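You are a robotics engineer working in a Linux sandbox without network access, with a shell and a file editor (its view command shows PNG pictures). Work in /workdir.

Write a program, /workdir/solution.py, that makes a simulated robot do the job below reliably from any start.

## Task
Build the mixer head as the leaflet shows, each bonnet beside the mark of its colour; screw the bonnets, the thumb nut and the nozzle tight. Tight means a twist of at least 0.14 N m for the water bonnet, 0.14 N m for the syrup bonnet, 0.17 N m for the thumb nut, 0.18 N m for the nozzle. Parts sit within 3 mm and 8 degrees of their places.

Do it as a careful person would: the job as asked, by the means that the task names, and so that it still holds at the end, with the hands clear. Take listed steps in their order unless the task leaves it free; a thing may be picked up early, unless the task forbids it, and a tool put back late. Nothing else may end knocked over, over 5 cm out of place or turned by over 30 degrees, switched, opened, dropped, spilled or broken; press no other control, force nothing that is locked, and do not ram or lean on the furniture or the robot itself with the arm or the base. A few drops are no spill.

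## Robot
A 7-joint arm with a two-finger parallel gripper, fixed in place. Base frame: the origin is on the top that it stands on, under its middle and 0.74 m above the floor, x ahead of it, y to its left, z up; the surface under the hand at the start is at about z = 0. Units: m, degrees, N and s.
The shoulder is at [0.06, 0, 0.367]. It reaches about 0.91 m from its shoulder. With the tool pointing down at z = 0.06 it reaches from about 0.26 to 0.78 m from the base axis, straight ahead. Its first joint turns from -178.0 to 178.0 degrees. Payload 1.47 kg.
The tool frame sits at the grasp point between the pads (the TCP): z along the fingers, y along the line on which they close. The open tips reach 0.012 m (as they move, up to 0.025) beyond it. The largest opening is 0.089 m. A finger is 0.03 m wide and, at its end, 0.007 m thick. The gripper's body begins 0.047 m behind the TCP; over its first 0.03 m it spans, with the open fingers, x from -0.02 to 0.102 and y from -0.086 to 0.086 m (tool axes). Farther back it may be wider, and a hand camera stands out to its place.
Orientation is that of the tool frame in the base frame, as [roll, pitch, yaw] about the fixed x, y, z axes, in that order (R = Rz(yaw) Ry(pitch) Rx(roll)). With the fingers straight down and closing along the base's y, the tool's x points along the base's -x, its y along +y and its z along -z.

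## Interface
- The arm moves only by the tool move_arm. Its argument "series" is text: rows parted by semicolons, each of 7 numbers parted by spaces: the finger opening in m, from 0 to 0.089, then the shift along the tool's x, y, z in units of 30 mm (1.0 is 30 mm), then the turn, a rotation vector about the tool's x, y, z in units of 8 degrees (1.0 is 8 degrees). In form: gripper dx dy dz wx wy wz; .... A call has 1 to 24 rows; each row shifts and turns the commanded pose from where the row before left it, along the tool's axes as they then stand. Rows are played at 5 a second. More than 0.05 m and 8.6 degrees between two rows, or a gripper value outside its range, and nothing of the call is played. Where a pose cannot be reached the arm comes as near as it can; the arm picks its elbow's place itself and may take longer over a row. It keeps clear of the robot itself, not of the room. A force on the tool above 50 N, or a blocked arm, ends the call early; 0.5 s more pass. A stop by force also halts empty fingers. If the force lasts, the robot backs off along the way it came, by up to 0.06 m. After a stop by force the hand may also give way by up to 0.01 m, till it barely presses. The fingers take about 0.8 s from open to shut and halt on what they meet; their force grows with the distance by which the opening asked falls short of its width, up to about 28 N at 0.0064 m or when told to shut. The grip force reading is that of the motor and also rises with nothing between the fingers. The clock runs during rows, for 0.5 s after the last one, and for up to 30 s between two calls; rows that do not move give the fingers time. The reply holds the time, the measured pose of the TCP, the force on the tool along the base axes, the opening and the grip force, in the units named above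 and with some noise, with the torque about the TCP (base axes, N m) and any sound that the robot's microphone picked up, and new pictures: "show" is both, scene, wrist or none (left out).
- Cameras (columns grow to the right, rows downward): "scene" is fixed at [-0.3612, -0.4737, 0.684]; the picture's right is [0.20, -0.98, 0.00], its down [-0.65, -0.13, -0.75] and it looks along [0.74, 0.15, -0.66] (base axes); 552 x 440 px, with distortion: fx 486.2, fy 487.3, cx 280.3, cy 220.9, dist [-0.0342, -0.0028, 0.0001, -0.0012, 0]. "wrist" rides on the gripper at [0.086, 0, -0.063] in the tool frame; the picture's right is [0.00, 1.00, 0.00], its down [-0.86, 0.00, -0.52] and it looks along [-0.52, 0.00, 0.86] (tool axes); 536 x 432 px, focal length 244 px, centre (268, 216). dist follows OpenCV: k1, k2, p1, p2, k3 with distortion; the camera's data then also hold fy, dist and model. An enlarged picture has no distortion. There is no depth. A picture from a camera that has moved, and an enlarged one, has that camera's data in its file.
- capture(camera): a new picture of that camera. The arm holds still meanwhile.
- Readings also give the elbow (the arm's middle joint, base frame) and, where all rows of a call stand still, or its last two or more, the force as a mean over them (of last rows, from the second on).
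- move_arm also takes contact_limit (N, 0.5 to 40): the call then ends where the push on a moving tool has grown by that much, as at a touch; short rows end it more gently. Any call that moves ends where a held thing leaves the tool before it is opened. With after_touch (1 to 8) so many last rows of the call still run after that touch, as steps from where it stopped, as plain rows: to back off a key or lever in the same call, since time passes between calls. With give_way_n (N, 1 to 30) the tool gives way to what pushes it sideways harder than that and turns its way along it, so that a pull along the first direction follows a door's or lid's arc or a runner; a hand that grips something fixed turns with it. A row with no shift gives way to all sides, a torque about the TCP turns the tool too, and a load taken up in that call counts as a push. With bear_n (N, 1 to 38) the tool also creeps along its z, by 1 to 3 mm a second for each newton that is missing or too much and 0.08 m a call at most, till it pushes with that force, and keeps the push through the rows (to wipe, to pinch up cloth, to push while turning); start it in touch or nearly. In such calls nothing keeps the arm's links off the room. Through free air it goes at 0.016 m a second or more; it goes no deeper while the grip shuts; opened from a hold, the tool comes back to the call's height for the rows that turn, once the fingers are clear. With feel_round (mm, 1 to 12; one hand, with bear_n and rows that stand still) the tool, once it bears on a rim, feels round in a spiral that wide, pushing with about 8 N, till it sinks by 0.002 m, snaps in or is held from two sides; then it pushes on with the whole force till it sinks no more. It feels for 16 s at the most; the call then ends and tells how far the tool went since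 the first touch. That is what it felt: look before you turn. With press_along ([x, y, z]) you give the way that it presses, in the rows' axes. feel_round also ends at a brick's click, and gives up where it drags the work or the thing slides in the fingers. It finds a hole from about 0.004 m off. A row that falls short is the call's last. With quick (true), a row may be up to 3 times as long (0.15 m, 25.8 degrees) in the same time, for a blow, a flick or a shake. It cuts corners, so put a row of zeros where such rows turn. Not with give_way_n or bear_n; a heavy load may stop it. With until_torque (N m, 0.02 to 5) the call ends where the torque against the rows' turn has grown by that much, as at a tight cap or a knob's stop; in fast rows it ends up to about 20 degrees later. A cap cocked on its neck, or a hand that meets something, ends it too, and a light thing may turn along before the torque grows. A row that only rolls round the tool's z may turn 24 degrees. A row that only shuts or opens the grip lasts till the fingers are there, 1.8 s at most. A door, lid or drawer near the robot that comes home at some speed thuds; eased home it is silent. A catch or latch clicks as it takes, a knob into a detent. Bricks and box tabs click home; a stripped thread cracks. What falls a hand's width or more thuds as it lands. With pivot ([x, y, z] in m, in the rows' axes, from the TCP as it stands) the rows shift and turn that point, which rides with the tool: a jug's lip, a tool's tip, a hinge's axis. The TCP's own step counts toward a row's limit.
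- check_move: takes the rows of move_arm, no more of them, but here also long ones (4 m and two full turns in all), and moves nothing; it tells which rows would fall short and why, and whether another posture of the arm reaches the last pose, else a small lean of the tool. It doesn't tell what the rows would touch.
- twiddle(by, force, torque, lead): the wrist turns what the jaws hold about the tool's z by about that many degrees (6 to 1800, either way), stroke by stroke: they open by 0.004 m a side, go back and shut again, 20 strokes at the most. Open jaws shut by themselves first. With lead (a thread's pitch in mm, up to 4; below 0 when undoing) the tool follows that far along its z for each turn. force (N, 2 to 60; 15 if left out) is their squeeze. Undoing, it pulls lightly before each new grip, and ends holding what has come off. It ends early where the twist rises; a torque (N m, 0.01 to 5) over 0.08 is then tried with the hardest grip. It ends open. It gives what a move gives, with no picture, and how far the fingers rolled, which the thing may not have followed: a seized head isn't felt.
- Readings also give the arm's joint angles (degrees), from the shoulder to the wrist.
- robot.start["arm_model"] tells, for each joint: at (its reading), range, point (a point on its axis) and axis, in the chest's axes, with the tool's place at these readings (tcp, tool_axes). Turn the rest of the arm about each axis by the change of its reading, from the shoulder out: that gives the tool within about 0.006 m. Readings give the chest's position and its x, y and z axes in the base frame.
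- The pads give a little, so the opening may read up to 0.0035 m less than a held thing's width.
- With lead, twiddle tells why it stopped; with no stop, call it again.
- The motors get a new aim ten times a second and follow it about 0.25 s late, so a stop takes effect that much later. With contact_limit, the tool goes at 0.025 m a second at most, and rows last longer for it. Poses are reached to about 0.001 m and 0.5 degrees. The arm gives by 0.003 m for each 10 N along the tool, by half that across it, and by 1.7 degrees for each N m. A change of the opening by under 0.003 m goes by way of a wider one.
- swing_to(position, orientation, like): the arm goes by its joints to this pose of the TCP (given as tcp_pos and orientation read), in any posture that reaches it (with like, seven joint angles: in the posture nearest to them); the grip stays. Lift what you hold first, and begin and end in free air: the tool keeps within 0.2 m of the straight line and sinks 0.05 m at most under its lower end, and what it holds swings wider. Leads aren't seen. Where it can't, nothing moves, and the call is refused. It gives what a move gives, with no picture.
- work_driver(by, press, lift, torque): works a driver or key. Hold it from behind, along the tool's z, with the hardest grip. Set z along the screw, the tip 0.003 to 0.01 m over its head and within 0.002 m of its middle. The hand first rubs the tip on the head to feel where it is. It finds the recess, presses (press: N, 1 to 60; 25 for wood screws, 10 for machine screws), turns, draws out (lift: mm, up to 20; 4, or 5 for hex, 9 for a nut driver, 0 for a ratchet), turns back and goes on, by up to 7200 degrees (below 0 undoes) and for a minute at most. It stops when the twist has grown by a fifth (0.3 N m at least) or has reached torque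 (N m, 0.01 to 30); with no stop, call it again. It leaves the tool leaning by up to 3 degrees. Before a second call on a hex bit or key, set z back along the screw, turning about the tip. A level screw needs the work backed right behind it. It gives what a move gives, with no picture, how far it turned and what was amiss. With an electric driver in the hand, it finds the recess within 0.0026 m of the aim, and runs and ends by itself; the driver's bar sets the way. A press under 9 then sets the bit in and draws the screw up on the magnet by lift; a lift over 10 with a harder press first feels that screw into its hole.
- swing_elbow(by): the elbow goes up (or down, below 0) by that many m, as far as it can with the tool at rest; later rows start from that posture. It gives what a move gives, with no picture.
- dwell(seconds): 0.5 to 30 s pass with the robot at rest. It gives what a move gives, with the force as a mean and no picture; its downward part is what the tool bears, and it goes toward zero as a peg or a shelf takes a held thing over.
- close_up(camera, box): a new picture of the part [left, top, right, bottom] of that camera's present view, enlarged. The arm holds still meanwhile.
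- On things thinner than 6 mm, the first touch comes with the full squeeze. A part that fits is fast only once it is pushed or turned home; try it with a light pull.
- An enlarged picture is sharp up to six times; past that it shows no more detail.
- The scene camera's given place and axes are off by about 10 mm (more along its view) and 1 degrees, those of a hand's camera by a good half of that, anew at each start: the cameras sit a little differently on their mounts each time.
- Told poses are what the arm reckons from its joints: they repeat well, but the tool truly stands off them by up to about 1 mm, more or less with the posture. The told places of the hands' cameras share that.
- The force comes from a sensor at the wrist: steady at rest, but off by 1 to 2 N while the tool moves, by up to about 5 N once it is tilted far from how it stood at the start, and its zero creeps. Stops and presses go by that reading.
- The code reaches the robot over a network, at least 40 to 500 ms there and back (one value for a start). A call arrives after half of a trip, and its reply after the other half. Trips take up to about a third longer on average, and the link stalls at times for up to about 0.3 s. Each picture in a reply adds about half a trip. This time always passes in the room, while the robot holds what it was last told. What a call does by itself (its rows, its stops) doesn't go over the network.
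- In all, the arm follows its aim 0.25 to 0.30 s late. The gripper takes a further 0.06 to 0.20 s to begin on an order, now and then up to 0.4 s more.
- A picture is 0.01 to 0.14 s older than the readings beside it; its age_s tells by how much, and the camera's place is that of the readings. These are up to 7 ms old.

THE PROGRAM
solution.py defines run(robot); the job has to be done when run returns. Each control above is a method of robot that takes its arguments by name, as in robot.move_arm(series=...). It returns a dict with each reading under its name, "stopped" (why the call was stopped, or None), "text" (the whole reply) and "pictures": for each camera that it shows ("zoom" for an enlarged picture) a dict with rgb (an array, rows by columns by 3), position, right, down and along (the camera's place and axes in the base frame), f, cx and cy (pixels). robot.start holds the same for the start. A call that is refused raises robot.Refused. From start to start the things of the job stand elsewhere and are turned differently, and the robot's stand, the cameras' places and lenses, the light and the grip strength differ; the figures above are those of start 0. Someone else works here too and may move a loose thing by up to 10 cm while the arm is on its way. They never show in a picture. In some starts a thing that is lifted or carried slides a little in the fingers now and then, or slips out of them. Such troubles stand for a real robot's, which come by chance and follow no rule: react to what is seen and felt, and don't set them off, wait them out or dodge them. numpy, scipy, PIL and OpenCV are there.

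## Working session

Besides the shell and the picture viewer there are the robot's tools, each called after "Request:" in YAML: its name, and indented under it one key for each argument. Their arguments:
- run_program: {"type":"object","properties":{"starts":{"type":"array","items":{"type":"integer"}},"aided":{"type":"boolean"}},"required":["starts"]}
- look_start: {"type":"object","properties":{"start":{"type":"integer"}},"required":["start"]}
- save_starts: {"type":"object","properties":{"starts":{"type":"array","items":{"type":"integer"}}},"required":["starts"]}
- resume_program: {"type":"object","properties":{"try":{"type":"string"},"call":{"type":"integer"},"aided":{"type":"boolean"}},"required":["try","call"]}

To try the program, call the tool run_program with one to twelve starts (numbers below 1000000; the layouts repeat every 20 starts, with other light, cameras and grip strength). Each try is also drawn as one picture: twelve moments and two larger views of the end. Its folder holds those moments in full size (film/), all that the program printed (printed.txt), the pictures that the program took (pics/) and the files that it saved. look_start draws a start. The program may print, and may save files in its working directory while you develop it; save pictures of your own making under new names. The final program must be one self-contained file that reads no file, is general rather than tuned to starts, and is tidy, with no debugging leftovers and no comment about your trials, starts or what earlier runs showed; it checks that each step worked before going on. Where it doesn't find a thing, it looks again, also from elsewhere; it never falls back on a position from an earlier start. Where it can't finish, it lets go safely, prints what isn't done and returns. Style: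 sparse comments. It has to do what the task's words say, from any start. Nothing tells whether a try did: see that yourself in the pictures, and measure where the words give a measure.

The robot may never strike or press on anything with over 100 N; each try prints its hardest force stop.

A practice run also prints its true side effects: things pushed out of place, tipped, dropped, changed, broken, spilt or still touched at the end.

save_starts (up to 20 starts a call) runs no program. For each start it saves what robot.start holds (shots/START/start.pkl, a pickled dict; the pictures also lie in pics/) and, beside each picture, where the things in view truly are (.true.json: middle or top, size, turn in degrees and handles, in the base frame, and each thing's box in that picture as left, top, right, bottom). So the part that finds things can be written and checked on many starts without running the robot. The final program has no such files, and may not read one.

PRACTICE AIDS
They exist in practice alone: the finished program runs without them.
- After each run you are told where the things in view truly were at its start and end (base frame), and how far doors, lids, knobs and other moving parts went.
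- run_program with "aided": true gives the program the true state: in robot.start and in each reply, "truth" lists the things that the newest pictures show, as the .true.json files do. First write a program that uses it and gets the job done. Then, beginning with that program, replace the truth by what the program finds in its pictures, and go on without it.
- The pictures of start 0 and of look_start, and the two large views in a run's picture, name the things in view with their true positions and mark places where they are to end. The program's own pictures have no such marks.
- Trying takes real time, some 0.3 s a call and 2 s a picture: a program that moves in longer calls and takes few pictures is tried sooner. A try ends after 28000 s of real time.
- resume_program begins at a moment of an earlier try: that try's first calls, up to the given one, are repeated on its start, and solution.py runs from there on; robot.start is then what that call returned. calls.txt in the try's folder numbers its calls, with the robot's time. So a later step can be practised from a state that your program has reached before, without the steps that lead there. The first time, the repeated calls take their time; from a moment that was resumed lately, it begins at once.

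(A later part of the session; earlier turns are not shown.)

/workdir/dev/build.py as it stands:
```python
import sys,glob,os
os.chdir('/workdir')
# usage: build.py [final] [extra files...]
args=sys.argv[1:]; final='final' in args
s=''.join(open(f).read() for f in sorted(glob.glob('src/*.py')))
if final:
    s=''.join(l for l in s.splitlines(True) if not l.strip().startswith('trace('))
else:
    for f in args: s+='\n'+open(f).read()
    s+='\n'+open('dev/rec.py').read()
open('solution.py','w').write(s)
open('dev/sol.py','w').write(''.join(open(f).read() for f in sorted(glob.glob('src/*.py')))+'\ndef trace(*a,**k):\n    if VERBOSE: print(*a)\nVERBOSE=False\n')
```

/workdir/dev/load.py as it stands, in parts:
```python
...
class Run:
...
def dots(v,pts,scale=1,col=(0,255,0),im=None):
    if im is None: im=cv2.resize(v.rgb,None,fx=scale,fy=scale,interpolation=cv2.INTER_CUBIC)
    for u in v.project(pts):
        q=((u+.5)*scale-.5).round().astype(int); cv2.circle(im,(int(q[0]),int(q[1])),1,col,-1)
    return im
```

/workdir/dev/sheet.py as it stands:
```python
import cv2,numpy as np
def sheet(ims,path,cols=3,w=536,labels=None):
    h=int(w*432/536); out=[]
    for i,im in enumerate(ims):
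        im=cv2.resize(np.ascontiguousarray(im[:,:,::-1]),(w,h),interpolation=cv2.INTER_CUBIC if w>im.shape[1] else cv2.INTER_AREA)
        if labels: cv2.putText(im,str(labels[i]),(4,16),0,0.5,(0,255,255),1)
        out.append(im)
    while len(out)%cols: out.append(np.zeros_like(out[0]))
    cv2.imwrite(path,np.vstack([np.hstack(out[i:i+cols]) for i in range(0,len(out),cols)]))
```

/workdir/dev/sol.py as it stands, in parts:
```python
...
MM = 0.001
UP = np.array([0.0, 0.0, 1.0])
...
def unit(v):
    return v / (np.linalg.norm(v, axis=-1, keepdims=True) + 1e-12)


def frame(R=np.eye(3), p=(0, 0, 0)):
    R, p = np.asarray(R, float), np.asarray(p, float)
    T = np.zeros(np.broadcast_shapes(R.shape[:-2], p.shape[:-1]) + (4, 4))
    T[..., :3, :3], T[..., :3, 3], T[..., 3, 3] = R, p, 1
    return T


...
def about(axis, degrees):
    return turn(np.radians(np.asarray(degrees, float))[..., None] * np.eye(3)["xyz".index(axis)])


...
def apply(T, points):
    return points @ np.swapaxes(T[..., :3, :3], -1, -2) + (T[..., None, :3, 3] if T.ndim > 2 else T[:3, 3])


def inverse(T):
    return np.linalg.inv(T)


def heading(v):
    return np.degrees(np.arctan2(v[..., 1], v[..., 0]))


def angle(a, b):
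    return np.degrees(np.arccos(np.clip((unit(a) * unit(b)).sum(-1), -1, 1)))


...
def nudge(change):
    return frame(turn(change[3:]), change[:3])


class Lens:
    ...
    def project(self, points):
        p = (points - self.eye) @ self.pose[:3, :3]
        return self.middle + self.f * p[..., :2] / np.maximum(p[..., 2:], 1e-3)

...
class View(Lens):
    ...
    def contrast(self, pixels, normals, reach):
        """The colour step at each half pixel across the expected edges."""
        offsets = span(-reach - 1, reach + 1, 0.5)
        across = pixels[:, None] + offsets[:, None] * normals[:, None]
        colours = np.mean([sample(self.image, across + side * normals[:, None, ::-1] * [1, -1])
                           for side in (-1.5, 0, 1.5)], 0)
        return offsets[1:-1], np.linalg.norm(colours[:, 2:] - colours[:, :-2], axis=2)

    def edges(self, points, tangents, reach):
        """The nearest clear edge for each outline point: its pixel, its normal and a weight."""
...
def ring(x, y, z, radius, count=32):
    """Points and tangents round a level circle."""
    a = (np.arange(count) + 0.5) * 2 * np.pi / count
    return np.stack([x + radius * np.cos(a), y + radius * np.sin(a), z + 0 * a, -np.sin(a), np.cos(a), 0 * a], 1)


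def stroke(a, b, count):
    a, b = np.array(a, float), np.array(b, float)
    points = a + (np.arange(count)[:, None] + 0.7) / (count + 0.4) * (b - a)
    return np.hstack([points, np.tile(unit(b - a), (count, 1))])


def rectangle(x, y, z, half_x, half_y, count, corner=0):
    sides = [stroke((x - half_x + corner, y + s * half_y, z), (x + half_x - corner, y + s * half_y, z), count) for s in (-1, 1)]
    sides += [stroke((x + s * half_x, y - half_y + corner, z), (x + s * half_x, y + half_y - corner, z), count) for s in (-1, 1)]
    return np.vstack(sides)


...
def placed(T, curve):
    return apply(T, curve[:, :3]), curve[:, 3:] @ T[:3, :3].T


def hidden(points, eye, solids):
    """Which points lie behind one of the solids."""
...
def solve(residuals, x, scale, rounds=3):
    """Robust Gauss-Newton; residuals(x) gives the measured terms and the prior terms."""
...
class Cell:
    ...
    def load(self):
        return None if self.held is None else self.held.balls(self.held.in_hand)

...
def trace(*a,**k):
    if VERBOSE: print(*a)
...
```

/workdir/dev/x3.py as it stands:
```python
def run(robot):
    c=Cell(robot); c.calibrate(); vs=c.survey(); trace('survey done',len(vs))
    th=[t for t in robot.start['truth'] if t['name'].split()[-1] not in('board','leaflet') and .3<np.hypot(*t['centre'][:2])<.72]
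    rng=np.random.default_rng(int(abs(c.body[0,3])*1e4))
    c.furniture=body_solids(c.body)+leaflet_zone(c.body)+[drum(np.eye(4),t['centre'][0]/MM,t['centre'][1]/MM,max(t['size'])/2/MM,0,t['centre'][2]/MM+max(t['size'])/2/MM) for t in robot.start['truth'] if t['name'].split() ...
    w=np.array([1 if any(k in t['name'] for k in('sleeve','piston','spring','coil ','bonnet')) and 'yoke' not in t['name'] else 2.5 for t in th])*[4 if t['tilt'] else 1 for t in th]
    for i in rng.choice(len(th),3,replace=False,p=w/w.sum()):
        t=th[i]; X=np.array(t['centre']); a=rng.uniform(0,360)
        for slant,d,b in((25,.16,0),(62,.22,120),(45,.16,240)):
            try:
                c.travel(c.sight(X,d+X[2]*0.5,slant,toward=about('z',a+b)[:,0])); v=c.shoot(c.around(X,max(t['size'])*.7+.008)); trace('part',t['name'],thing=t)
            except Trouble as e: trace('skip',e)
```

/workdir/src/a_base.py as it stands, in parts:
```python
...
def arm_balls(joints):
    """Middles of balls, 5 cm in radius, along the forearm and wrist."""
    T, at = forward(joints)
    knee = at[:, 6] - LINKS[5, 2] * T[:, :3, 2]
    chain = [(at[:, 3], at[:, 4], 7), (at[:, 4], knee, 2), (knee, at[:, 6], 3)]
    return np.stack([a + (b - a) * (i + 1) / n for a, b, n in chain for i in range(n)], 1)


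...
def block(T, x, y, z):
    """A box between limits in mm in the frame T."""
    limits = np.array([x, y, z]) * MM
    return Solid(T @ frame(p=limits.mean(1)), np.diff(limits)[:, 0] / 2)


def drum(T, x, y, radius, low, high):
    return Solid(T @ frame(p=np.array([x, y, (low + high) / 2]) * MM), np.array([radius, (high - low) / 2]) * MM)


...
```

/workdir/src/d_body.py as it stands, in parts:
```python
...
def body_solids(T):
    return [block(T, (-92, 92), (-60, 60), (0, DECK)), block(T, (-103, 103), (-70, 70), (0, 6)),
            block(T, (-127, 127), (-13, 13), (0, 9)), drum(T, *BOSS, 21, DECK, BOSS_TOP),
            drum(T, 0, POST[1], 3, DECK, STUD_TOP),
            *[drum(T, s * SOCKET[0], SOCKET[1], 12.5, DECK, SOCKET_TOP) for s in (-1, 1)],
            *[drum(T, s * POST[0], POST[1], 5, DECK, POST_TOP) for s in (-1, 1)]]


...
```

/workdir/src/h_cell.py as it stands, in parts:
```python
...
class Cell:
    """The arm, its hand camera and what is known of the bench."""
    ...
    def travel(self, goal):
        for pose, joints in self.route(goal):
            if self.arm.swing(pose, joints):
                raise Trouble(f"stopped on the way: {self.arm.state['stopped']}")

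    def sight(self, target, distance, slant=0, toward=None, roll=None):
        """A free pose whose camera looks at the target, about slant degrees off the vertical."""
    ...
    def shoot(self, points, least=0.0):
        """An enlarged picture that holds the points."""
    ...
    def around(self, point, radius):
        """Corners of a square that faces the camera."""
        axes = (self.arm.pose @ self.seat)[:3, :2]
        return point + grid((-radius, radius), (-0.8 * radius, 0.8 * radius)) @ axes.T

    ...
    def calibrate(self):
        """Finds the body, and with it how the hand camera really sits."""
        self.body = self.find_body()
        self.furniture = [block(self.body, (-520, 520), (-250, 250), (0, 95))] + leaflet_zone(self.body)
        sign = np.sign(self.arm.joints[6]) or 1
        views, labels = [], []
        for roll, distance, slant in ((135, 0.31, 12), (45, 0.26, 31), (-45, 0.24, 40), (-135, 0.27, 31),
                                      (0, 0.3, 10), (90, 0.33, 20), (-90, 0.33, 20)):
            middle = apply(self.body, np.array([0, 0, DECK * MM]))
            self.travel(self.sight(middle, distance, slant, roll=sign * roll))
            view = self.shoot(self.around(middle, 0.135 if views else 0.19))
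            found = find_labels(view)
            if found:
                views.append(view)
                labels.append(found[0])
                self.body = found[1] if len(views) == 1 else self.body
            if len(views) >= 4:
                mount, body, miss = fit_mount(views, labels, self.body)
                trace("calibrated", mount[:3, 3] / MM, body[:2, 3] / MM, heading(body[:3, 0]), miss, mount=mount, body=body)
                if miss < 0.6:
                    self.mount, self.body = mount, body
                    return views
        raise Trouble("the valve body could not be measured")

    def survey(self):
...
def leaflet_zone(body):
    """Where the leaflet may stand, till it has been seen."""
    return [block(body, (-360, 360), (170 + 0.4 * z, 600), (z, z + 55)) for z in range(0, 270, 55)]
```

View /workdir/tmp/a.png

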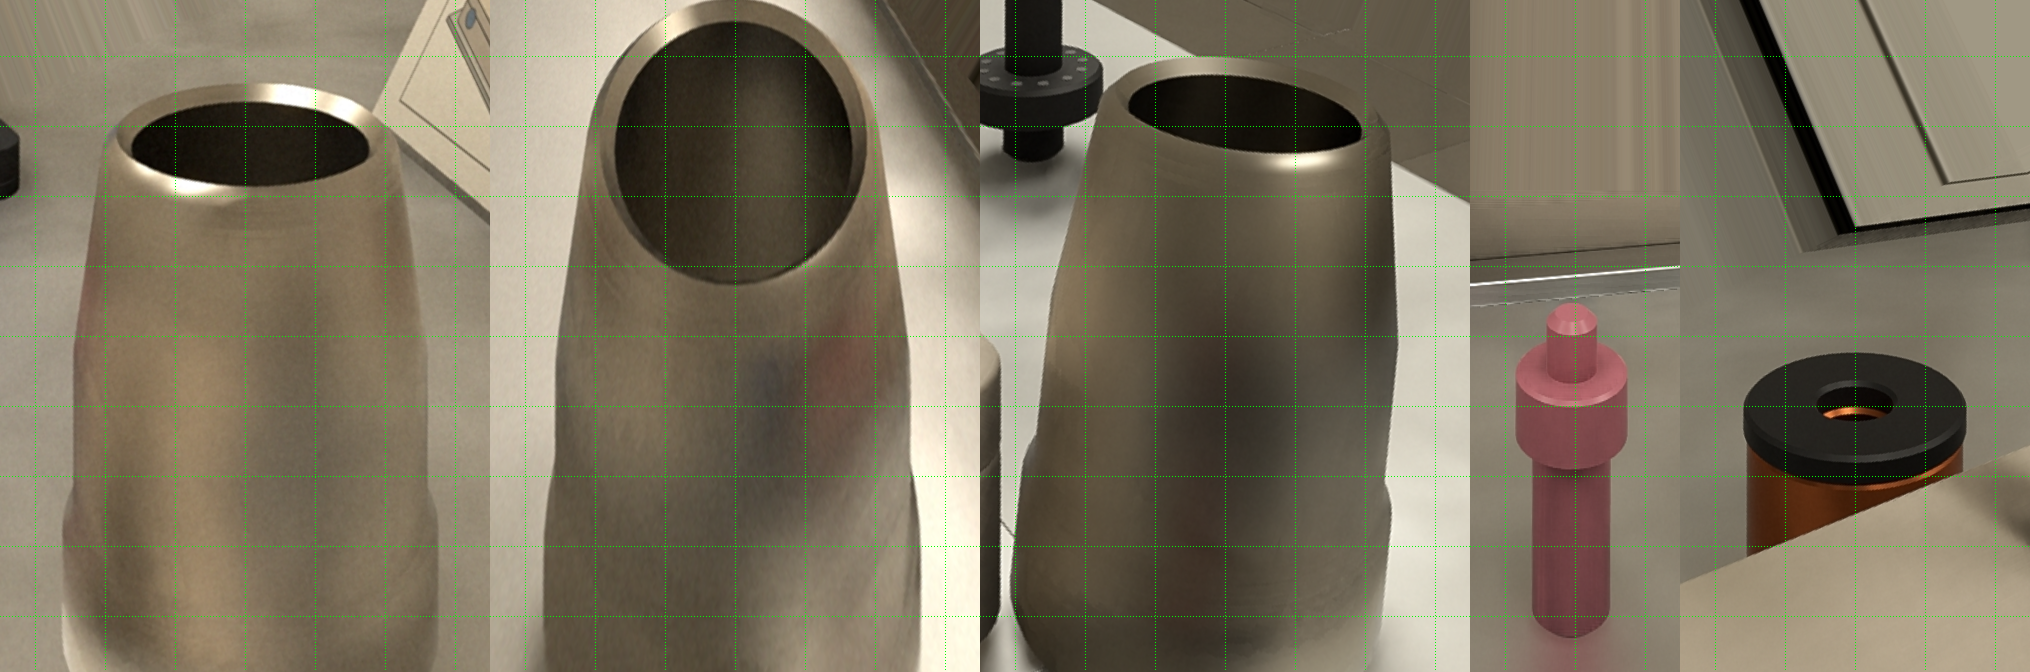

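```bash
cd /workdir
cat > src/e_shapes.py <<'E'


# ---------------------------------------------------------------- the parts' shapes

class Shape:
    """What is common to the parts; a part's frame has its origin at the foot and z up as it is to be fitted."""

    def seen(self, points, eye):
        rays = unit(eye - points)
        steps = np.geomspace(0.3 * MM, self.height + 2 * self.radius, 22)
        return ~self.contains(points[:, None] + steps[:, None] * rays[:, None]).any(1)

    def outline(self, pose, eye, step):
        """Points and tangents, in the part's frame, of the edges that show from the eye; step is their spacing."""
        eye = apply(inverse(pose), eye)
        curves = self.curves(eye, step)
        return curves[self.seen(curves[:, :3], eye)]

    @property
    def middle(self):
        return UP * self.height / 2


class Round(Shape):
    """A turned part, from its outer and inner profile as heights and radii in mm."""

    def __init__(self, outer, inner=()):
        self.outer, self.inner = np.array(outer) * MM, np.array(inner).reshape(-1, 2) * MM
        self.height, self.radius = self.outer[-1, 0], self.outer[:, 1].max()
        self.rings = []
        for profile in (self.outer, self.inner):
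            if len(profile):
                slopes = heading(np.vstack([[0, 1], np.abs(np.diff(profile, axis=0)), [0, 1]]))
                self.rings += [corner for corner, bend in zip(profile, np.diff(slopes)) if abs(bend) > 20]

    def width(self, z):
        return np.interp(z, *self.outer.T)

    def contains(self, p):
        z, r = p[..., 2], np.hypot(p[..., 0], p[..., 1])
        bore = np.interp(z, *self.inner.T, left=-1, right=-1) if len(self.inner) else -1
        return (z > 2e-5) & (z < self.height - 2e-5) & (r < self.width(z) - 5e-5) & (r > bore + 5e-5)

    def curves(self, eye, step):
        curves = [ring(0, 0, z, r, int(2 * np.pi * r / step) + 4) for z, r in self.rings]
        for (z0, r0), (z1, r1) in zip(self.outer, self.outer[1:]):
            if z1 - z0 > 2 * MM:
                lean = (r0 + (r1 - r0) * (eye[2] - z0) / (z1 - z0)) / max(np.hypot(*eye[:2]), 1e-6)
                for side in (-1, 1) if abs(lean) < 1 else ():
                    way = about("z", heading(eye) + side * np.degrees(np.arccos(lean)))[:, 0]
                    curves.append(stroke(way * r0 + UP * z0, way * r1 + UP * z1, int((z1 - z0) / step) + 1))
        return np.vstack(curves)


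class Plate(Shape):
    """A flat bar with holes along its x."""

    def __init__(self, half_x, half_y, thickness, holes):
        self.half, self.holes = np.array([half_x, half_y]) * MM, np.array(holes) * MM
        self.height, self.radius = thickness * MM, np.linalg.norm(self.half)

    def contains(self, p):
        inside = (np.abs(p[..., :2]) < self.half - 5e-5).all(-1) & (p[..., 2] > 2e-5) & (p[..., 2] < self.height - 2e-5)
        for x, r in self.holes:
            inside &= np.hypot(p[..., 0] - x, p[..., 1]) > r + 5e-5
        return inside

    def curves(self, eye, step):
        curves = []
        for z in (0, self.height):
            curves += [ring(x, 0, z, r, int(2 * np.pi * r / step) + 4) for x, r in self.holes]
            curves.append(rectangle(0, 0, z, *self.half, int(self.half.sum() / step) + 2, 4 * MM))
        return np.vstack(curves)


def showing(shape, pose, view, solids, step):
    """The part's outline as far as nothing hides it in the view."""
    curve = shape.outline(pose, view.eye, step)
    points = apply(pose, curve[:, :3])
    return curve[view.inside(view.project(points)) & ~hidden(points, view.eye, [*solids, *view.hand])]


def fit_pose(shape, pose, views, solids, axes, slack, reaches=(1.6, 1.0, 0.6, 0.35)):
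    """Moves a part's pose onto the edges in the views; slack is its freedom along and about the axes (mm, degrees)."""
    pivot = frame(axes, apply(pose, shape.middle))
    slack = np.r_[np.array(slack[:3]) * MM, np.radians(slack[3:])]

    def posed(x):
        return pivot @ nudge(x) @ inverse(pivot) @ pose

    def residuals(x):
        T = posed(x)
        return np.concatenate([((view.project(apply(T, points)) - pixels) * normals).sum(1) * weights
                               for view, points, pixels, normals, weights in seen]), x / slack

    x = np.zeros(6)
    for reach in reaches:
        T, seen = posed(x), []
        for view in views:
            pixel = view.pixel(pivot[:3, 3])
            curve = showing(shape, T, view, solids, max(3 * pixel, shape.radius / 10))
            if len(curve) and pixel > 0:
                width = max(1.5, round(2 * reach * MM / pixel) / 2)
                pixels, normals, weights = view.edges(*placed(T, curve), width)
                seen.append((view, curve[:, :3], pixels, normals, weights / width))
        if seen:
            x = solve(residuals, x, 0.25)
    return posed(x)
E
python3 dev/build.py dev/x3.py; cat > dev/prof.py <<'E'
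from load import *
import sys
cal=pickle.load(open('../tmp/cal2.pkl','rb'))
SH={'ceramic sleeve':Round([(0,8.5),(.5,9),(33.5,9),(34,8.5)],[(0,6.5),(.5,6),(33.5,6),(34,6.5)]),
'flow piston':Round([(0,4.5),(1,5.5),(25,5.5),(25,7.5),(25.5,8),(34.5,8),(35,7.5),(35,3.6),(42,3.6),(43,2.6)]),
'solenoid coil':Round([(0,15.5),(.5,16),(3,16),(3,15.5),(27,15.5),(27,16),(29.5,16),(30,15.5)],[(0,6),(.5,5.6),(29.5,5.6),(30,6)]),
'bonnet':Round([(0,15.5),(.5,16),(29,16),(29.2,16.5),(53,16.5),(53.2,16),(56,16),(57,15)],[(0,13.5),(1,12.6),(50,12.6)]),
'thumb nut':Round([(0,7),(.5,7.5),(6,7.5),(6,12),(6.5,12.5),(15.5,12.5),(16,12)],[(0,3.7),(.5,3.2),(15.5,3.2),(16,3.7)]),
'nozzle':Round([(0,26),(16,26),(18,24.7),(40,24.7),(68,21),(70,19.5)],[(0,22),(40,22),(68,17),(70,19)]),
'nozzle seal':Round([(0,26.5),(.5,27),(4.5,27),(5,26.5)],[(0,22),(5,22)]),
}
def things():
    out=[]
    for s in (6,7,9,10,14,17,19):
        n='007_start%d'%s; r=Run(n); r.mount,r.body=cal[n]; g={}
        for d in r.data:
            if d[1]=='part': g.setdefault(str(d[2]['thing']['centre']),(d[2]['thing'],[]))[1].append(r.view(d[3]))
        out+=[(s,r,t,vs) for t,vs in g.values()]
    return out
def score(sh,T,vs,solids):
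    tot=0
    for v in vs:
        c=showing(sh,T,v,solids,1.5*MM)
        if len(c)==0: continue
        px,nn=v.normals(*placed(T,c)); o,st=v.contrast(px,nn,round(.8*MM/v.pixel(T[:3,3]))); tot+=(np.clip(st.max(1)/12,0,1)-.5).sum()
    return tot
def init(sh,t,vs,solids):
    c=np.array(t['centre']); Rs=[np.eye(3)] if not t['tilt'] else [about('z',a)@about('y',t['tilt']) for a in range(0,360,6)]
    Ts=[frame(R,c-R@sh.middle) for R in Rs]
    return max(Ts,key=lambda T:score(sh,T,vs,solids))
def crop(v,sh,T,solids,k=2):
    im=dots(v,apply(T,showing(sh,T,v,solids,1.2*MM)[:,:3]),k); return im
if __name__=='__main__':
    ims=[]
    for s,r,t,vs in things():
        sh=SH.get(t['name'],SH['bonnet'] if 'bonnet' in t['name'] else None)
        if sh is None or not any(k in t['name'] for k in sys.argv[1:]): continue
        sol=body_solids(r.body); T=init(sh,t,vs,sol)
        for _ in range(2): T=fit_pose(sh,T,vs,sol,np.eye(3),(5,5,5,10,10,10))
        print(s,t['name'],(apply(T,sh.middle)-t['centre'])/MM,'foot',T[2,3]/MM,'tilt',angle(T[:3,2],UP),t['tilt'],heading(T[:3,2]),t['yaw'])
        ims+=[crop(v,sh,T,sol)[130:734,160:910] for v in vs]
    sheet(ims[:12],'../tmp/a.png',4,500)
E
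cd dev; time python3 prof.py sleeve piston coil bonnet nut nozzle; python3 prof.py sleeve nut >/dev/null
```

```text
6 thumb nut [-0.56 -0.96  0.1 ] foot 11.732516778049272 tilt 87.39263302800678 90 -117.5962115118366 -26.0
6 syrup bonnet [-0.11 -0.25  0.57] foot 16.606586728517257 tilt 75.85154833987352 76 174.35686173101158 -136.0
6 ceramic sleeve [-0.97 -0.52  0.44] foot 0.44133276092687945 tilt 0.15542161386005107 0 -131.41859133782404 -62.0
7 nozzle [ 0.8  -0.16  0.08] foot 3.3005478863275823 tilt 6.377926105113222 6 -105.03746498342258 114.0
7 solenoid coil [0.66 0.07 0.34] foot 0.34294591399945196 tilt 0.3198621542656307 0 114.42156550056406 112.0
7 flow piston [-0.3  -0.03  0.23] foot 0.7351855886498135 tilt 1.289671383787215 0 10.92867181603254 109.0
9 solenoid coil [ 1.15 -0.79  0.6 ] foot 0.6025586057583657 tilt 0.2046119756063497 0 142.47267440119262 86.0
9 water bonnet [ 0.01 -1.27  0.09] foot 17.252207775151987 tilt 90.31754082358015 90 12.808072365057587 103.0
10 nozzle seal [ 0.98  0.3  -0.15] foot 20.345633266197286 tilt 0.16977540729605262 0 135.58068104594935 132.0
10 ceramic sleeve [ 0.69  0.35 -0.02] foot 8.971109459199479 tilt 89.9777661822169 90 46.280775732668516 -44.0
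10 solenoid coil [0.52 0.39 0.38] foot 0.3831686532421081 tilt 0.9015360720110948 0 24.894977938232945 71.0
14 nozzle seal [-0.19 -0.3  -0.34] foot 20.160938070044967 tilt 0.14221155735372307 0 -64.03569149653863 163.0
14 flow piston [-0.87 -0.48 -0.24] foot 0.2630678290671399 tilt 0.4503849372406629 0 4.329991163801215 167.0
14 ceramic sleeve [-0.9  -0.48  0.07] foot 0.06695694976154433 tilt 0.4963132841156519 0 123.99520091713515 -27.0
17 flow piston [-1.7  -0.32  0.91] foot 5.963149703314087 tilt 84.81516176828973 85 -5.32479083802374 81.0
17 nozzle [-1.53 -0.12 -0.12] foot -0.1158044455237795 tilt 0.4223813368113113 0 47.47821492063708 -33.0
17 nozzle seal [-0.9  -0.95 -0.  ] foot 20.496293807203543 tilt 0.24555813776283003 0 60.5304980900811 156.0
19 nozzle seal [ 0.91  0.42 -0.81] foot 19.6933668003463 tilt 0.11835619151388907 0 -86.58502357107369 -179.0
19 solenoid coil [0.76 0.57 0.08] foot 0.08173018127551698 tilt 0.16402829210543807 0 127.59662461671687 -109.0
real	0m7.052s
user	0m7.026s
sys	0m0.304s
```

View /workdir/tmp/a.png

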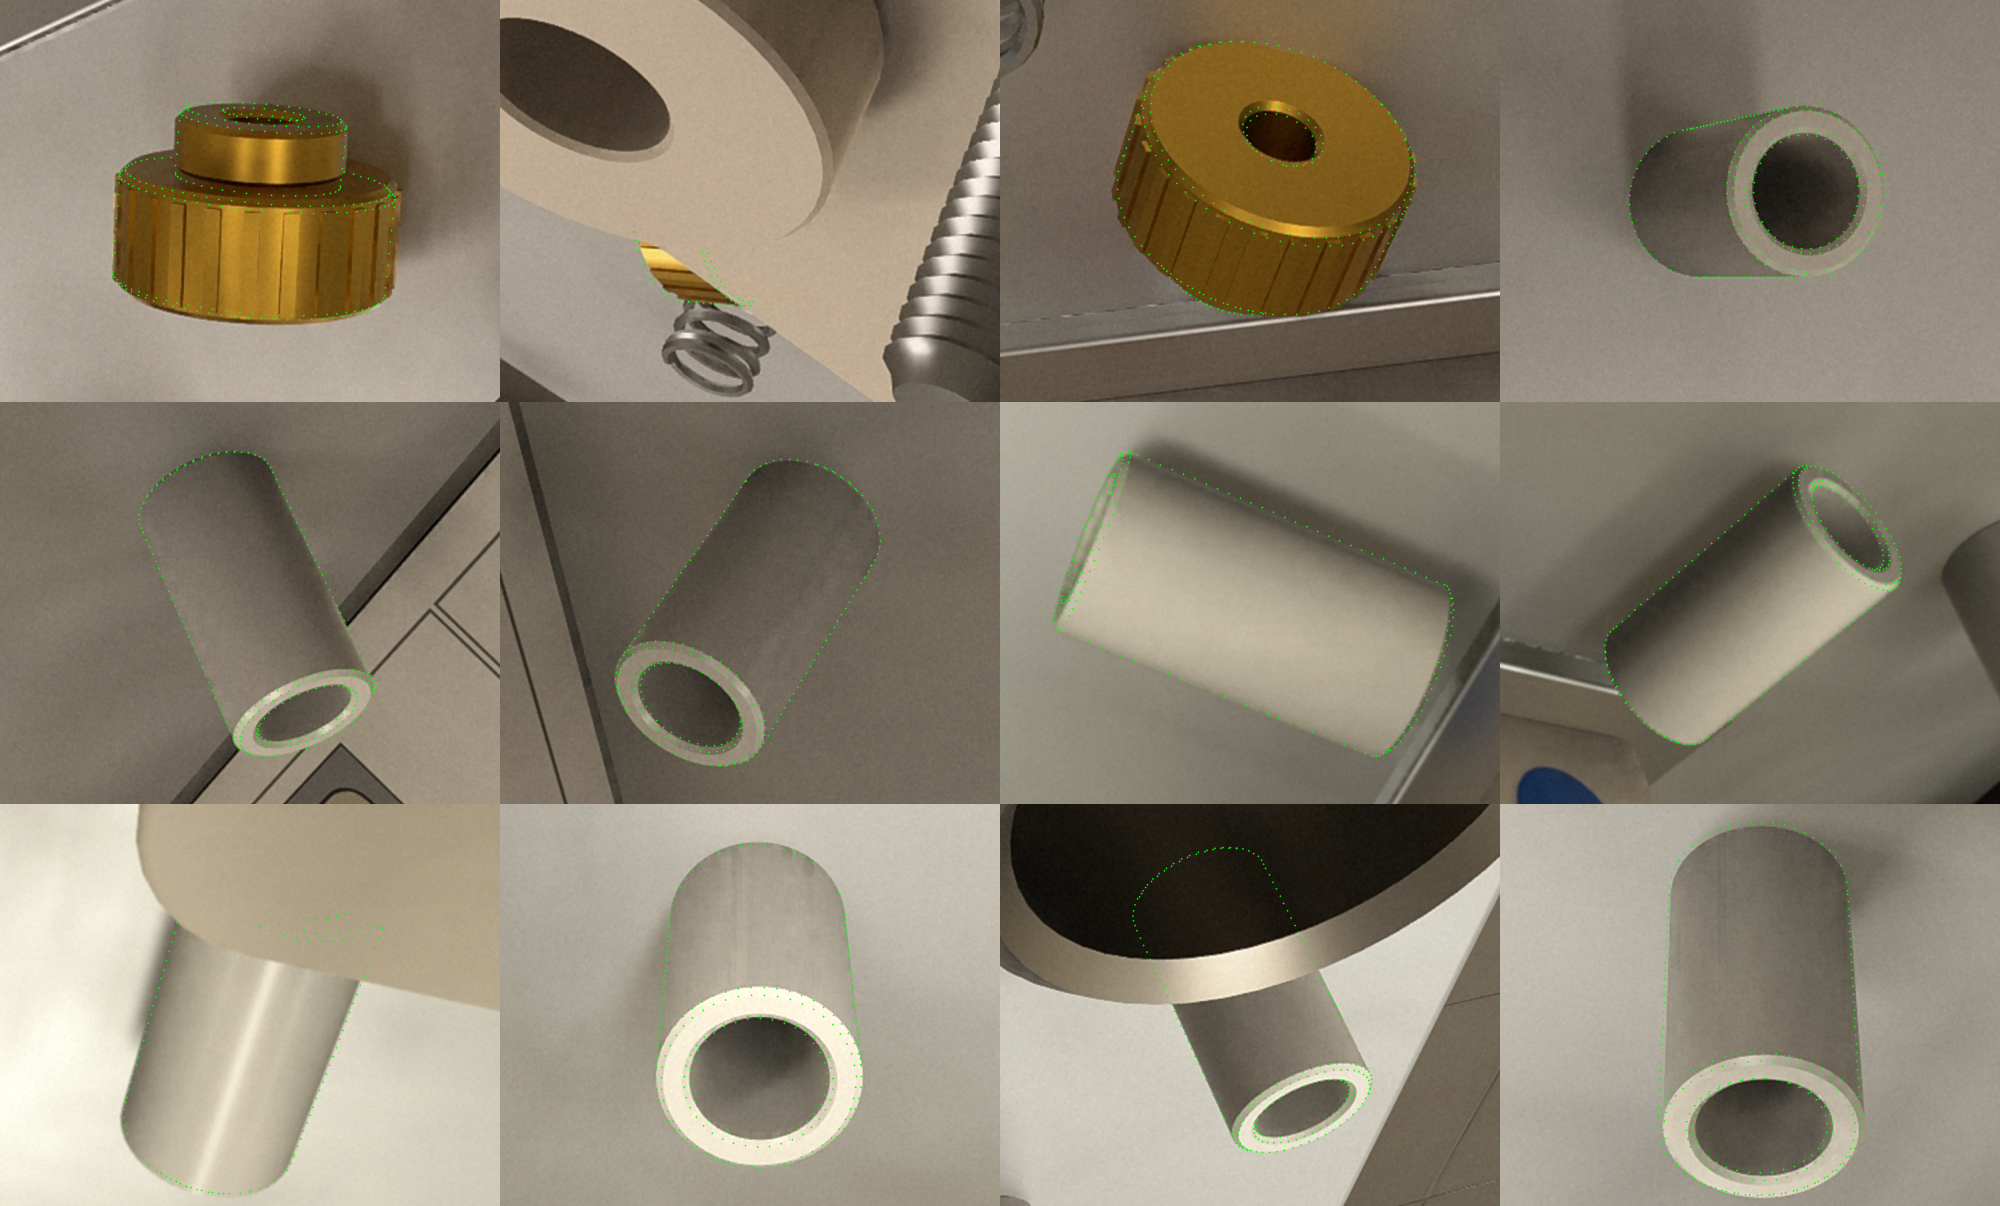

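```bash
cd /workdir/dev; cat > prof2.py <<'E'
from prof import *
P={
'sleeve':(lambda r=9,H=34,c=.6,b=6,d=.6:Round([(0,r-c),(c,r),(H-c,r),(H,r-c)],[(0,b+d),(d,b),(H-d,b),(H,b+d)])),
'piston':(lambda r=5.5,c=1,a=25,R=8,e=.5,b=35,p=3.6,f=1,H=43:Round([(0,r-c),(c,r),(a,r),(a,R-e),(a+e,R),(b-e,R),(b,R-e),(b,p),(H-f,p),(H,p-f)])),
'd coil':(lambda R=16,c=.6,t=3,r=15.5,H=30,b=5.6,d=.6:Round([(0,R-c),(c,R),(t,R),(t,r),(H-t,r),(H-t,R),(H-c,R),(H,R-c)],[(0,b+d),(d,b),(H-d,b),(H,b+d)])),
'bonnet':(lambda r=16,c=.6,a=29,R=16.4,e=53,f=1,H=57,b=12.6,d=1:Round([(0,r-c),(c,r),(a,r),(a,R),(e,R),(e,r),(H-f,r),(H,r-f)],[(0,b+d),(d,b),(50,b)])),
'nut':(lambda r=7.3,c=.6,a=5,R=12.3,e=.6,H=16,b=3.2,d=.6:Round([(0,r-c),(c,r),(a,r),(a,R-e),(a+e,R),(H-e,R),(H,R-e)],[(0,b+d),(d,b),(H-d,b),(H,b+d)])),
'le':(lambda R=26,a=16,a2=18,r=24.7,e=40,t=21,g=68.5,u=19.5,H=70,b=17,h=68:Round([(0,R),(a,R),(a2,r),(e,r),(g,t),(H,u)],[(0,22),(40,22),(h,b),(H,u)])),
'seal':(lambda R=27,c=.5,H=5,b=22:Round([(0,R-c),(c,R),(H-c,R),(H,R-c)],[(0,b),(H,b)])),
}
def measure(key,items):
    f=P[key]; g=np.array(f.__defaults__,float); g0=g.copy(); K=f.__code__.co_varnames; ng=len(g)
    Ts=[T for T,_,_ in items]
    for reach in (.8,.6,.5,.4,.3,.3,.25):
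        N=ng+6*len(items); A=np.zeros((N,N)); b=np.zeros(N); sh=f(*g); allr=[]
        for k,(_,vs,sol) in enumerate(items):
            for v in vs:
                T=Ts[k]; eye=apply(inverse(T),v.eye); step=1.0137*MM; c=sh.curves(eye,step); pts=apply(T,c[:,:3])
                m=sh.seen(c[:,:3],eye)&v.inside(v.project(pts))&~hidden(pts,v.eye,sol+v.hand)
                if m.sum()<10: continue
                px=v.pixel(T[:3,3]); u,n,w=v.edges(*placed(T,c[m]),max(1.5,round(2*reach*MM/px)/2))
                def res(z): return ((v.project(apply(T@nudge(z[ng:]*np.r_[[MM]*3,[.02]*3]),f(*z[:ng]).curves(eye,step)[m,:3]))-u)*n).sum(1)*w*px/MM
                z=np.r_[g,np.zeros(6)]; r0=res(z); J=np.array([(res(z+d)-r0)/1e-6 for d in np.eye(len(z))*1e-6]).T
                W=1/(1+(r0/(reach*.25))**2); idx=np.r_[np.arange(ng),ng+6*k+np.arange(6)]
                A[np.ix_(idx,idx)]+=J.T@(J*W[:,None]); b[idx]+=J.T@(r0*W); allr.append(r0[w>.5])
        A+=np.eye(N)*.5; s=-np.linalg.solve(A,b); g+=s[:ng]; Ts=[T@nudge(x*np.r_[[MM]*3,[.02]*3]) for T,x in zip(Ts,s[ng:].reshape(-1,6))]
    print(key,'med %.3f'%np.median(abs(np.concatenate(allr))),{k:round(float(a),2) for k,a in zip(K,g)})
    return f(*g),Ts
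if __name__=='__main__':
    TH=things(); ims=[]
    for key in P:
        sh=P[key](); items=[]
        for s,r,t,vs in TH:
            if t['name'].endswith(key):
                sol=body_solids(r.body); T=init(sh,t,vs,sol)
                for _ in range(2): T=fit_pose(sh,T,vs,sol,np.eye(3),(5,5,5,10,10,10))
                items.append((T,vs,sol))
        sh,Ts=measure(key,items)
        if key not in('sleeve','nut'): ims+=[crop(v,sh,Ts[-1],items[-1][2])[100:764,124:948] for v in items[-1][1][::2]]
    sheet(ims,'../tmp/a.png',4,500)
E
time python3 prof2.py
```

```text
sleeve med 0.053 {'r': 8.99, 'H': 34.0, 'c': 0.61, 'b': 6.12, 'd': 0.62}
piston med 0.081 {'r': 5.56, 'c': 1.21, 'a': 25.65, 'R': 7.97, 'e': 0.46, 'b': 35.35, 'p': 3.62, 'f': 1.21, 'H': 43.38}
d coil med 0.052 {'R': 15.95, 'c': 0.61, 't': 3.39, 'r': 15.44, 'H': 29.92, 'b': 5.51, 'd': 0.62}
bonnet med 0.067 {'r': 16.41, 'c': 0.5, 'a': 29.39, 'R': 16.56, 'e': 52.71, 'f': 1.5, 'H': 56.93, 'b': 13.03, 'd': 0.6}
nut med 0.031 {'r': 7.69, 'c': 0.6, 'a': 4.93, 'R': 12.53, 'e': 0.63, 'H': 16.01, 'b': 3.32, 'd': 0.62}Traceback (most recent call last):
  File "/workdir/dev/prof2.py", line 38, in <module>
    sh,Ts=measure(key,items)
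          ~~~~~~~^^^^^^^^^^^
  File "/workdir/dev/prof2.py", line 23, in measure
    z=np.r_[g,np.zeros(6)]; r0=res(z); J=np.array([(res(z+d)-r0)/1e-6 for d in np.eye(len(z))*1e-6]).T
                                                    ~~~^^^^^
  File "/workdir/dev/prof2.py", line 22, in res
    def res(z): return ((v.project(apply(T@nudge(z[ng:]*np.r_[[MM]*3,[.02]*3]),f(*z[:ng]).curves(eye,step)[m,:3]))-u)*n).sum(1)*w*px/MM
                                                                               ~~~~~~~~~~~~~~~~~~~~~~~~~~~^^^^^^
IndexError: boolean index did not match indexed array along axis 0; size of axis is 1252 but size of corresponding boolean axis is 1256

real	0m9.605s
user	0m9.696s
sys	0m0.120s
```

View /workdir/tmp/a.png

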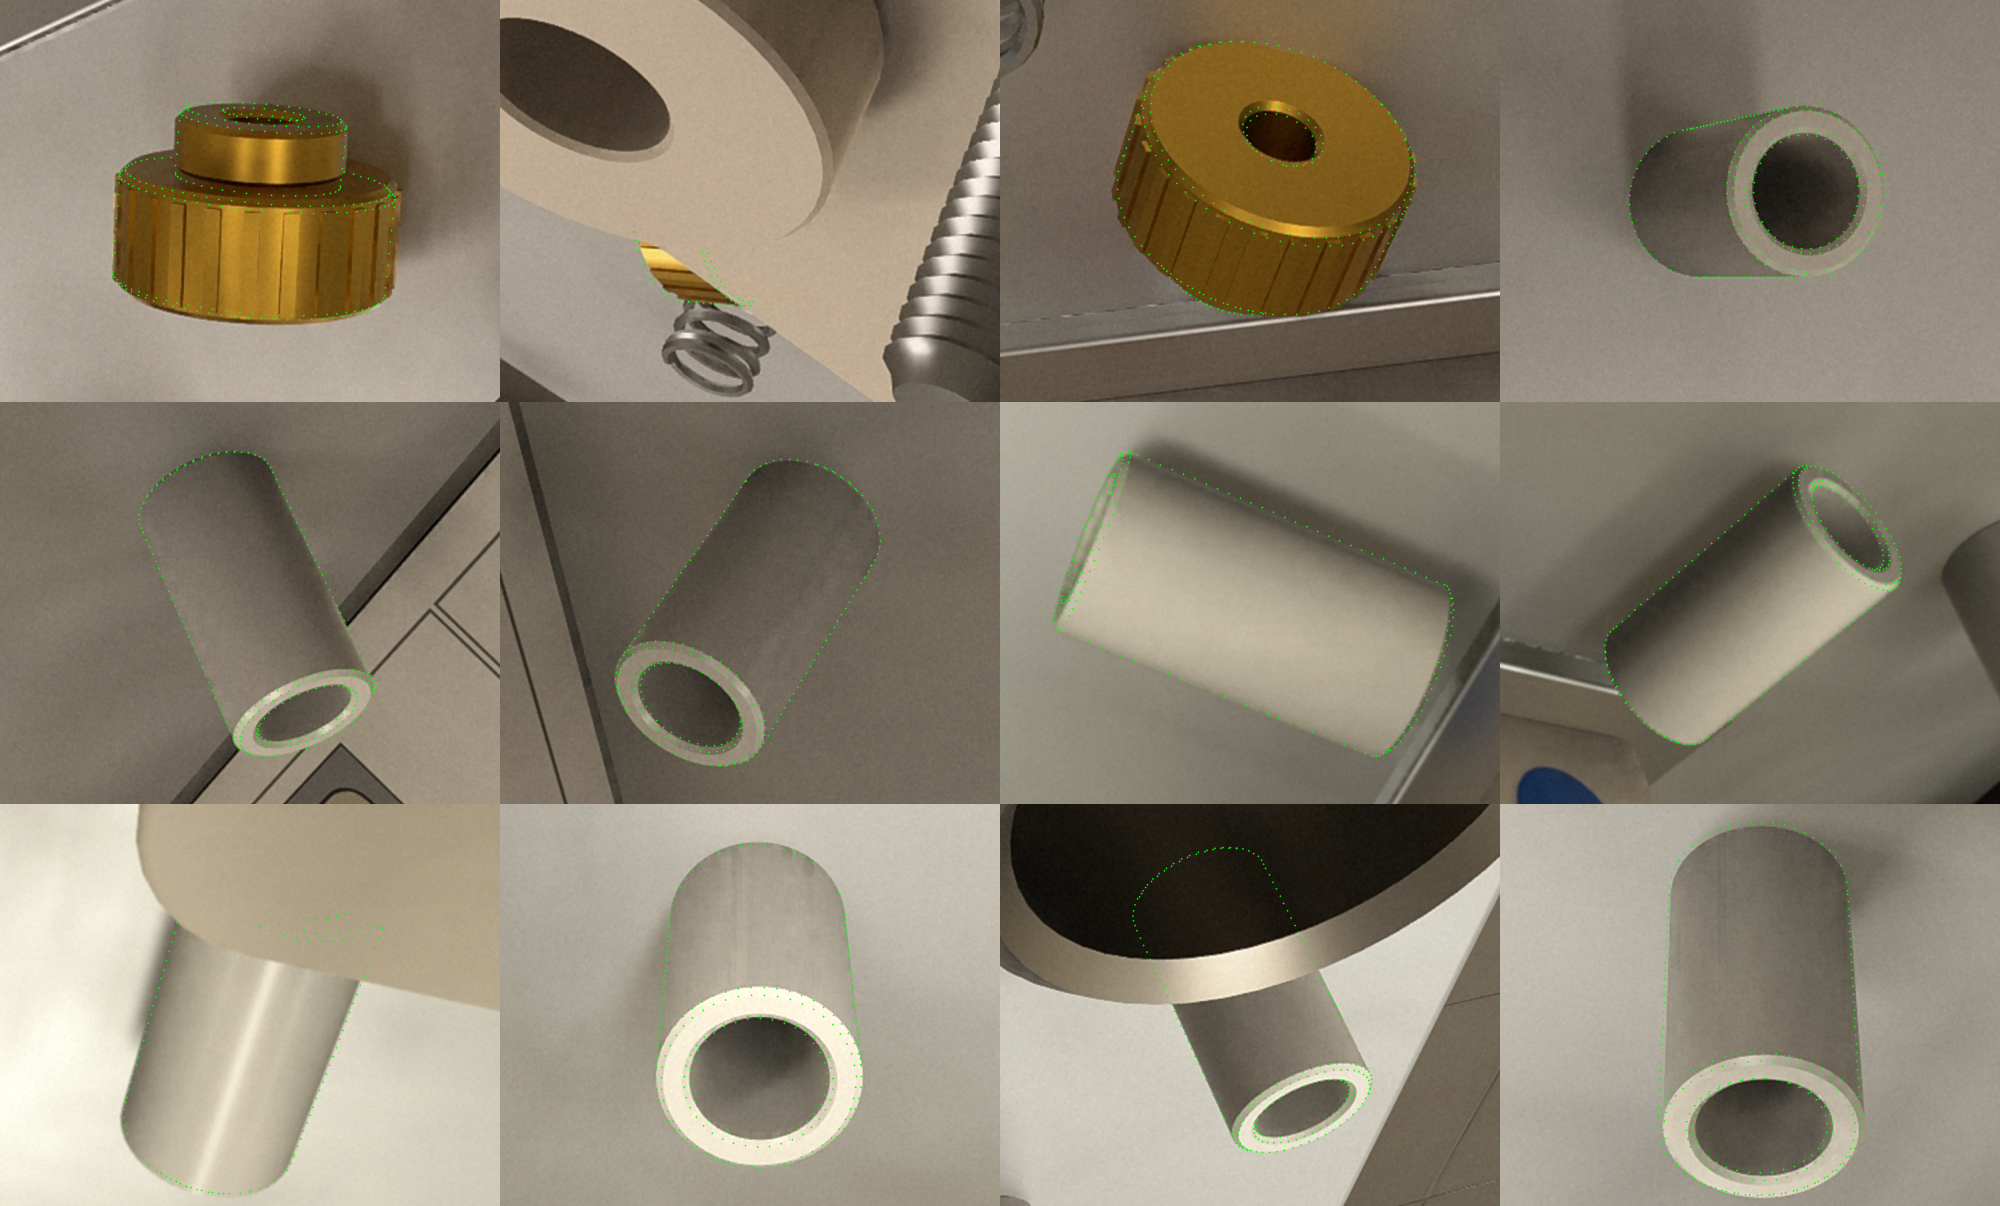

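```bash
cd /workdir/dev; sed -i 's/a=16,a2=18,r=24.7/a=16,a2=17.6,r=24.7/; s/lambda r=16,c=.6,a=29,R=16.4,e=53,f=1,H=57,b=12.6,d=1/lambda r=16.4,c=.6,a=29.4,R=16.6,e=52.7,f=1.5,H=57,b=13,d=.6/; s/a=25,R=8,e=.5,b=35,p=3.6,f=1,H=43/a=26,R=8,e=.6,b=35,p=3.6,f=1.2,H=43/' prof2.py; sed -i 's/    for key in P:/    for key in sys.argv[1:]:/; s/sheet(ims,.*/sheet(ims,"..\/tmp\/a.png",4,420)/' prof2.py; python3 prof2.py piston bonnet le seal
```

```text
piston med 0.078 {'r': 5.56, 'c': 1.21, 'a': 25.93, 'R': 7.98, 'e': 0.47, 'b': 35.37, 'p': 3.62, 'f': 1.22, 'H': 43.39}
bonnet med 0.071 {'r': 16.46, 'c': 0.53, 'a': 29.4, 'R': 16.66, 'e': 51.91, 'f': 1.51, 'H': 56.92, 'b': 13.07, 'd': 0.59}
le med 0.127 {'R': 26.12, 'a': 15.84, 'a2': 17.78, 'r': 24.85, 'e': 39.54, 't': 20.95, 'g': 68.07, 'u': 19.16, 'H': 69.82, 'b': 17.02, 'h': 67.74}
seal med 0.079 {'R': 27.03, 'c': 0.61, 'H': 4.93, 'b': 22.03}
```

View /workdir/tmp/a.png

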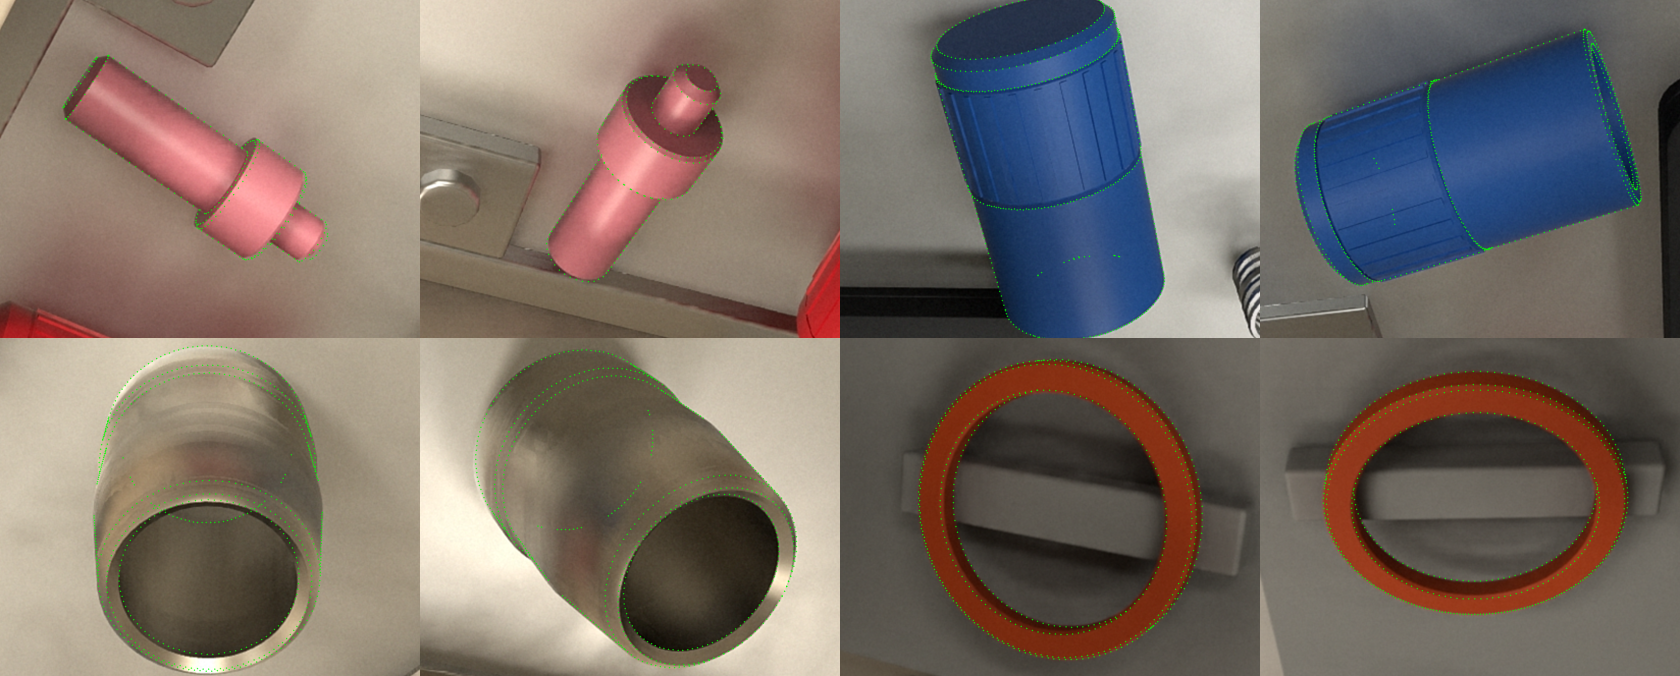

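```bash
cd /workdir
python3 - <<'E'
s=open('src/a_base.py').read()
s=s.replace('''    """Middles of balls, 5 cm in radius, along the forearm and wrist."""''','''    """Middles of balls, 5.5 cm in radius, along the arm from the elbow on."""''')
s=s.replace('''    return np.stack([a + (b - a) * (i + 1) / n for a, b, n in chain for i in range(n)], 1)''','''    return np.stack([a + (b - a) * i / n for a, b, n in chain for i in range(n)] + [at[:, 6]], 1)''')
open('src/a_base.py','w').write(s)
s=open('src/h_cell.py').read()
s=s.replace('''    return [block(body, (-360, 360), (170 + 0.4 * z, 600), (z, z + 55)) for z in range(0, 270, 55)]''','''    return [block(body, (-360, 360), (170 + 0.4 * z, 600), (z, z + 55)) for z in range(0, 270, 55)]


def wall(body):
    """The wall behind the leaflet and the robot."""
    return block(body, (-1500, 1500), (max(430, inverse(body)[1, 3] / MM + 150), 1500), (0, 1500))''')
s=s.replace("(0, 95))] + leaflet_zone(self.body)","(0, 95)), wall(self.body)] + leaflet_zone(self.body)")
open('src/h_cell.py','w').write(s)
s=open('src/e_shapes.py').read()
s=s.replace("steps = np.geomspace(0.3 * MM, self.height + 2 * self.radius, 22)","steps = np.r_[0.3 * MM, 0.8 * MM, np.arange(1.5 * MM, np.hypot(self.height, 2 * self.radius), 2 * MM)]")
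open('src/e_shapes.py','w').write(s)
E
cat > dev/x3.py <<'E'
def run(robot):
    c=Cell(robot); c.calibrate(); vs=c.survey(); trace('survey done',len(vs))
    loose=[t for t in robot.start['truth'] if t['name'].split()[-1] not in('board','leaflet')]
    th=[t for t in loose if .3<np.hypot(*t['centre'][:2])<.75 and (t['tilt'] or t['name'] in('coil yoke','diffuser','spring'))]
    rng=np.random.default_rng(int(abs(c.body[0,3])*1e4))
    c.furniture=body_solids(c.body)+leaflet_zone(c.body)+[wall(c.body)]+[drum(np.eye(4),t['centre'][0]/MM,t['centre'][1]/MM,max(t['size'])/2/MM,0,t['centre'][2]/MM+max(t['size'])/2/MM) for t in loose]
    for i in rng.permutation(len(th))[:3]:
        t=th[i]; X=np.array(t['centre']); a=rng.uniform(0,360)
        for slant,d,b in((25,.16,0),(50,.2,120),(35,.16,240)):
            try:
                c.travel(c.sight(X,d+X[2]*0.5,slant,toward=about('z',a+b)[:,0])); v=c.shoot(c.around(X,max(t['size'])*.7+.008)); trace('part',t['name'],thing=t)
            except Trouble as e: trace('skip',e)
E
python3 dev/build.py dev/x3.py
```

```text
(no output)
```

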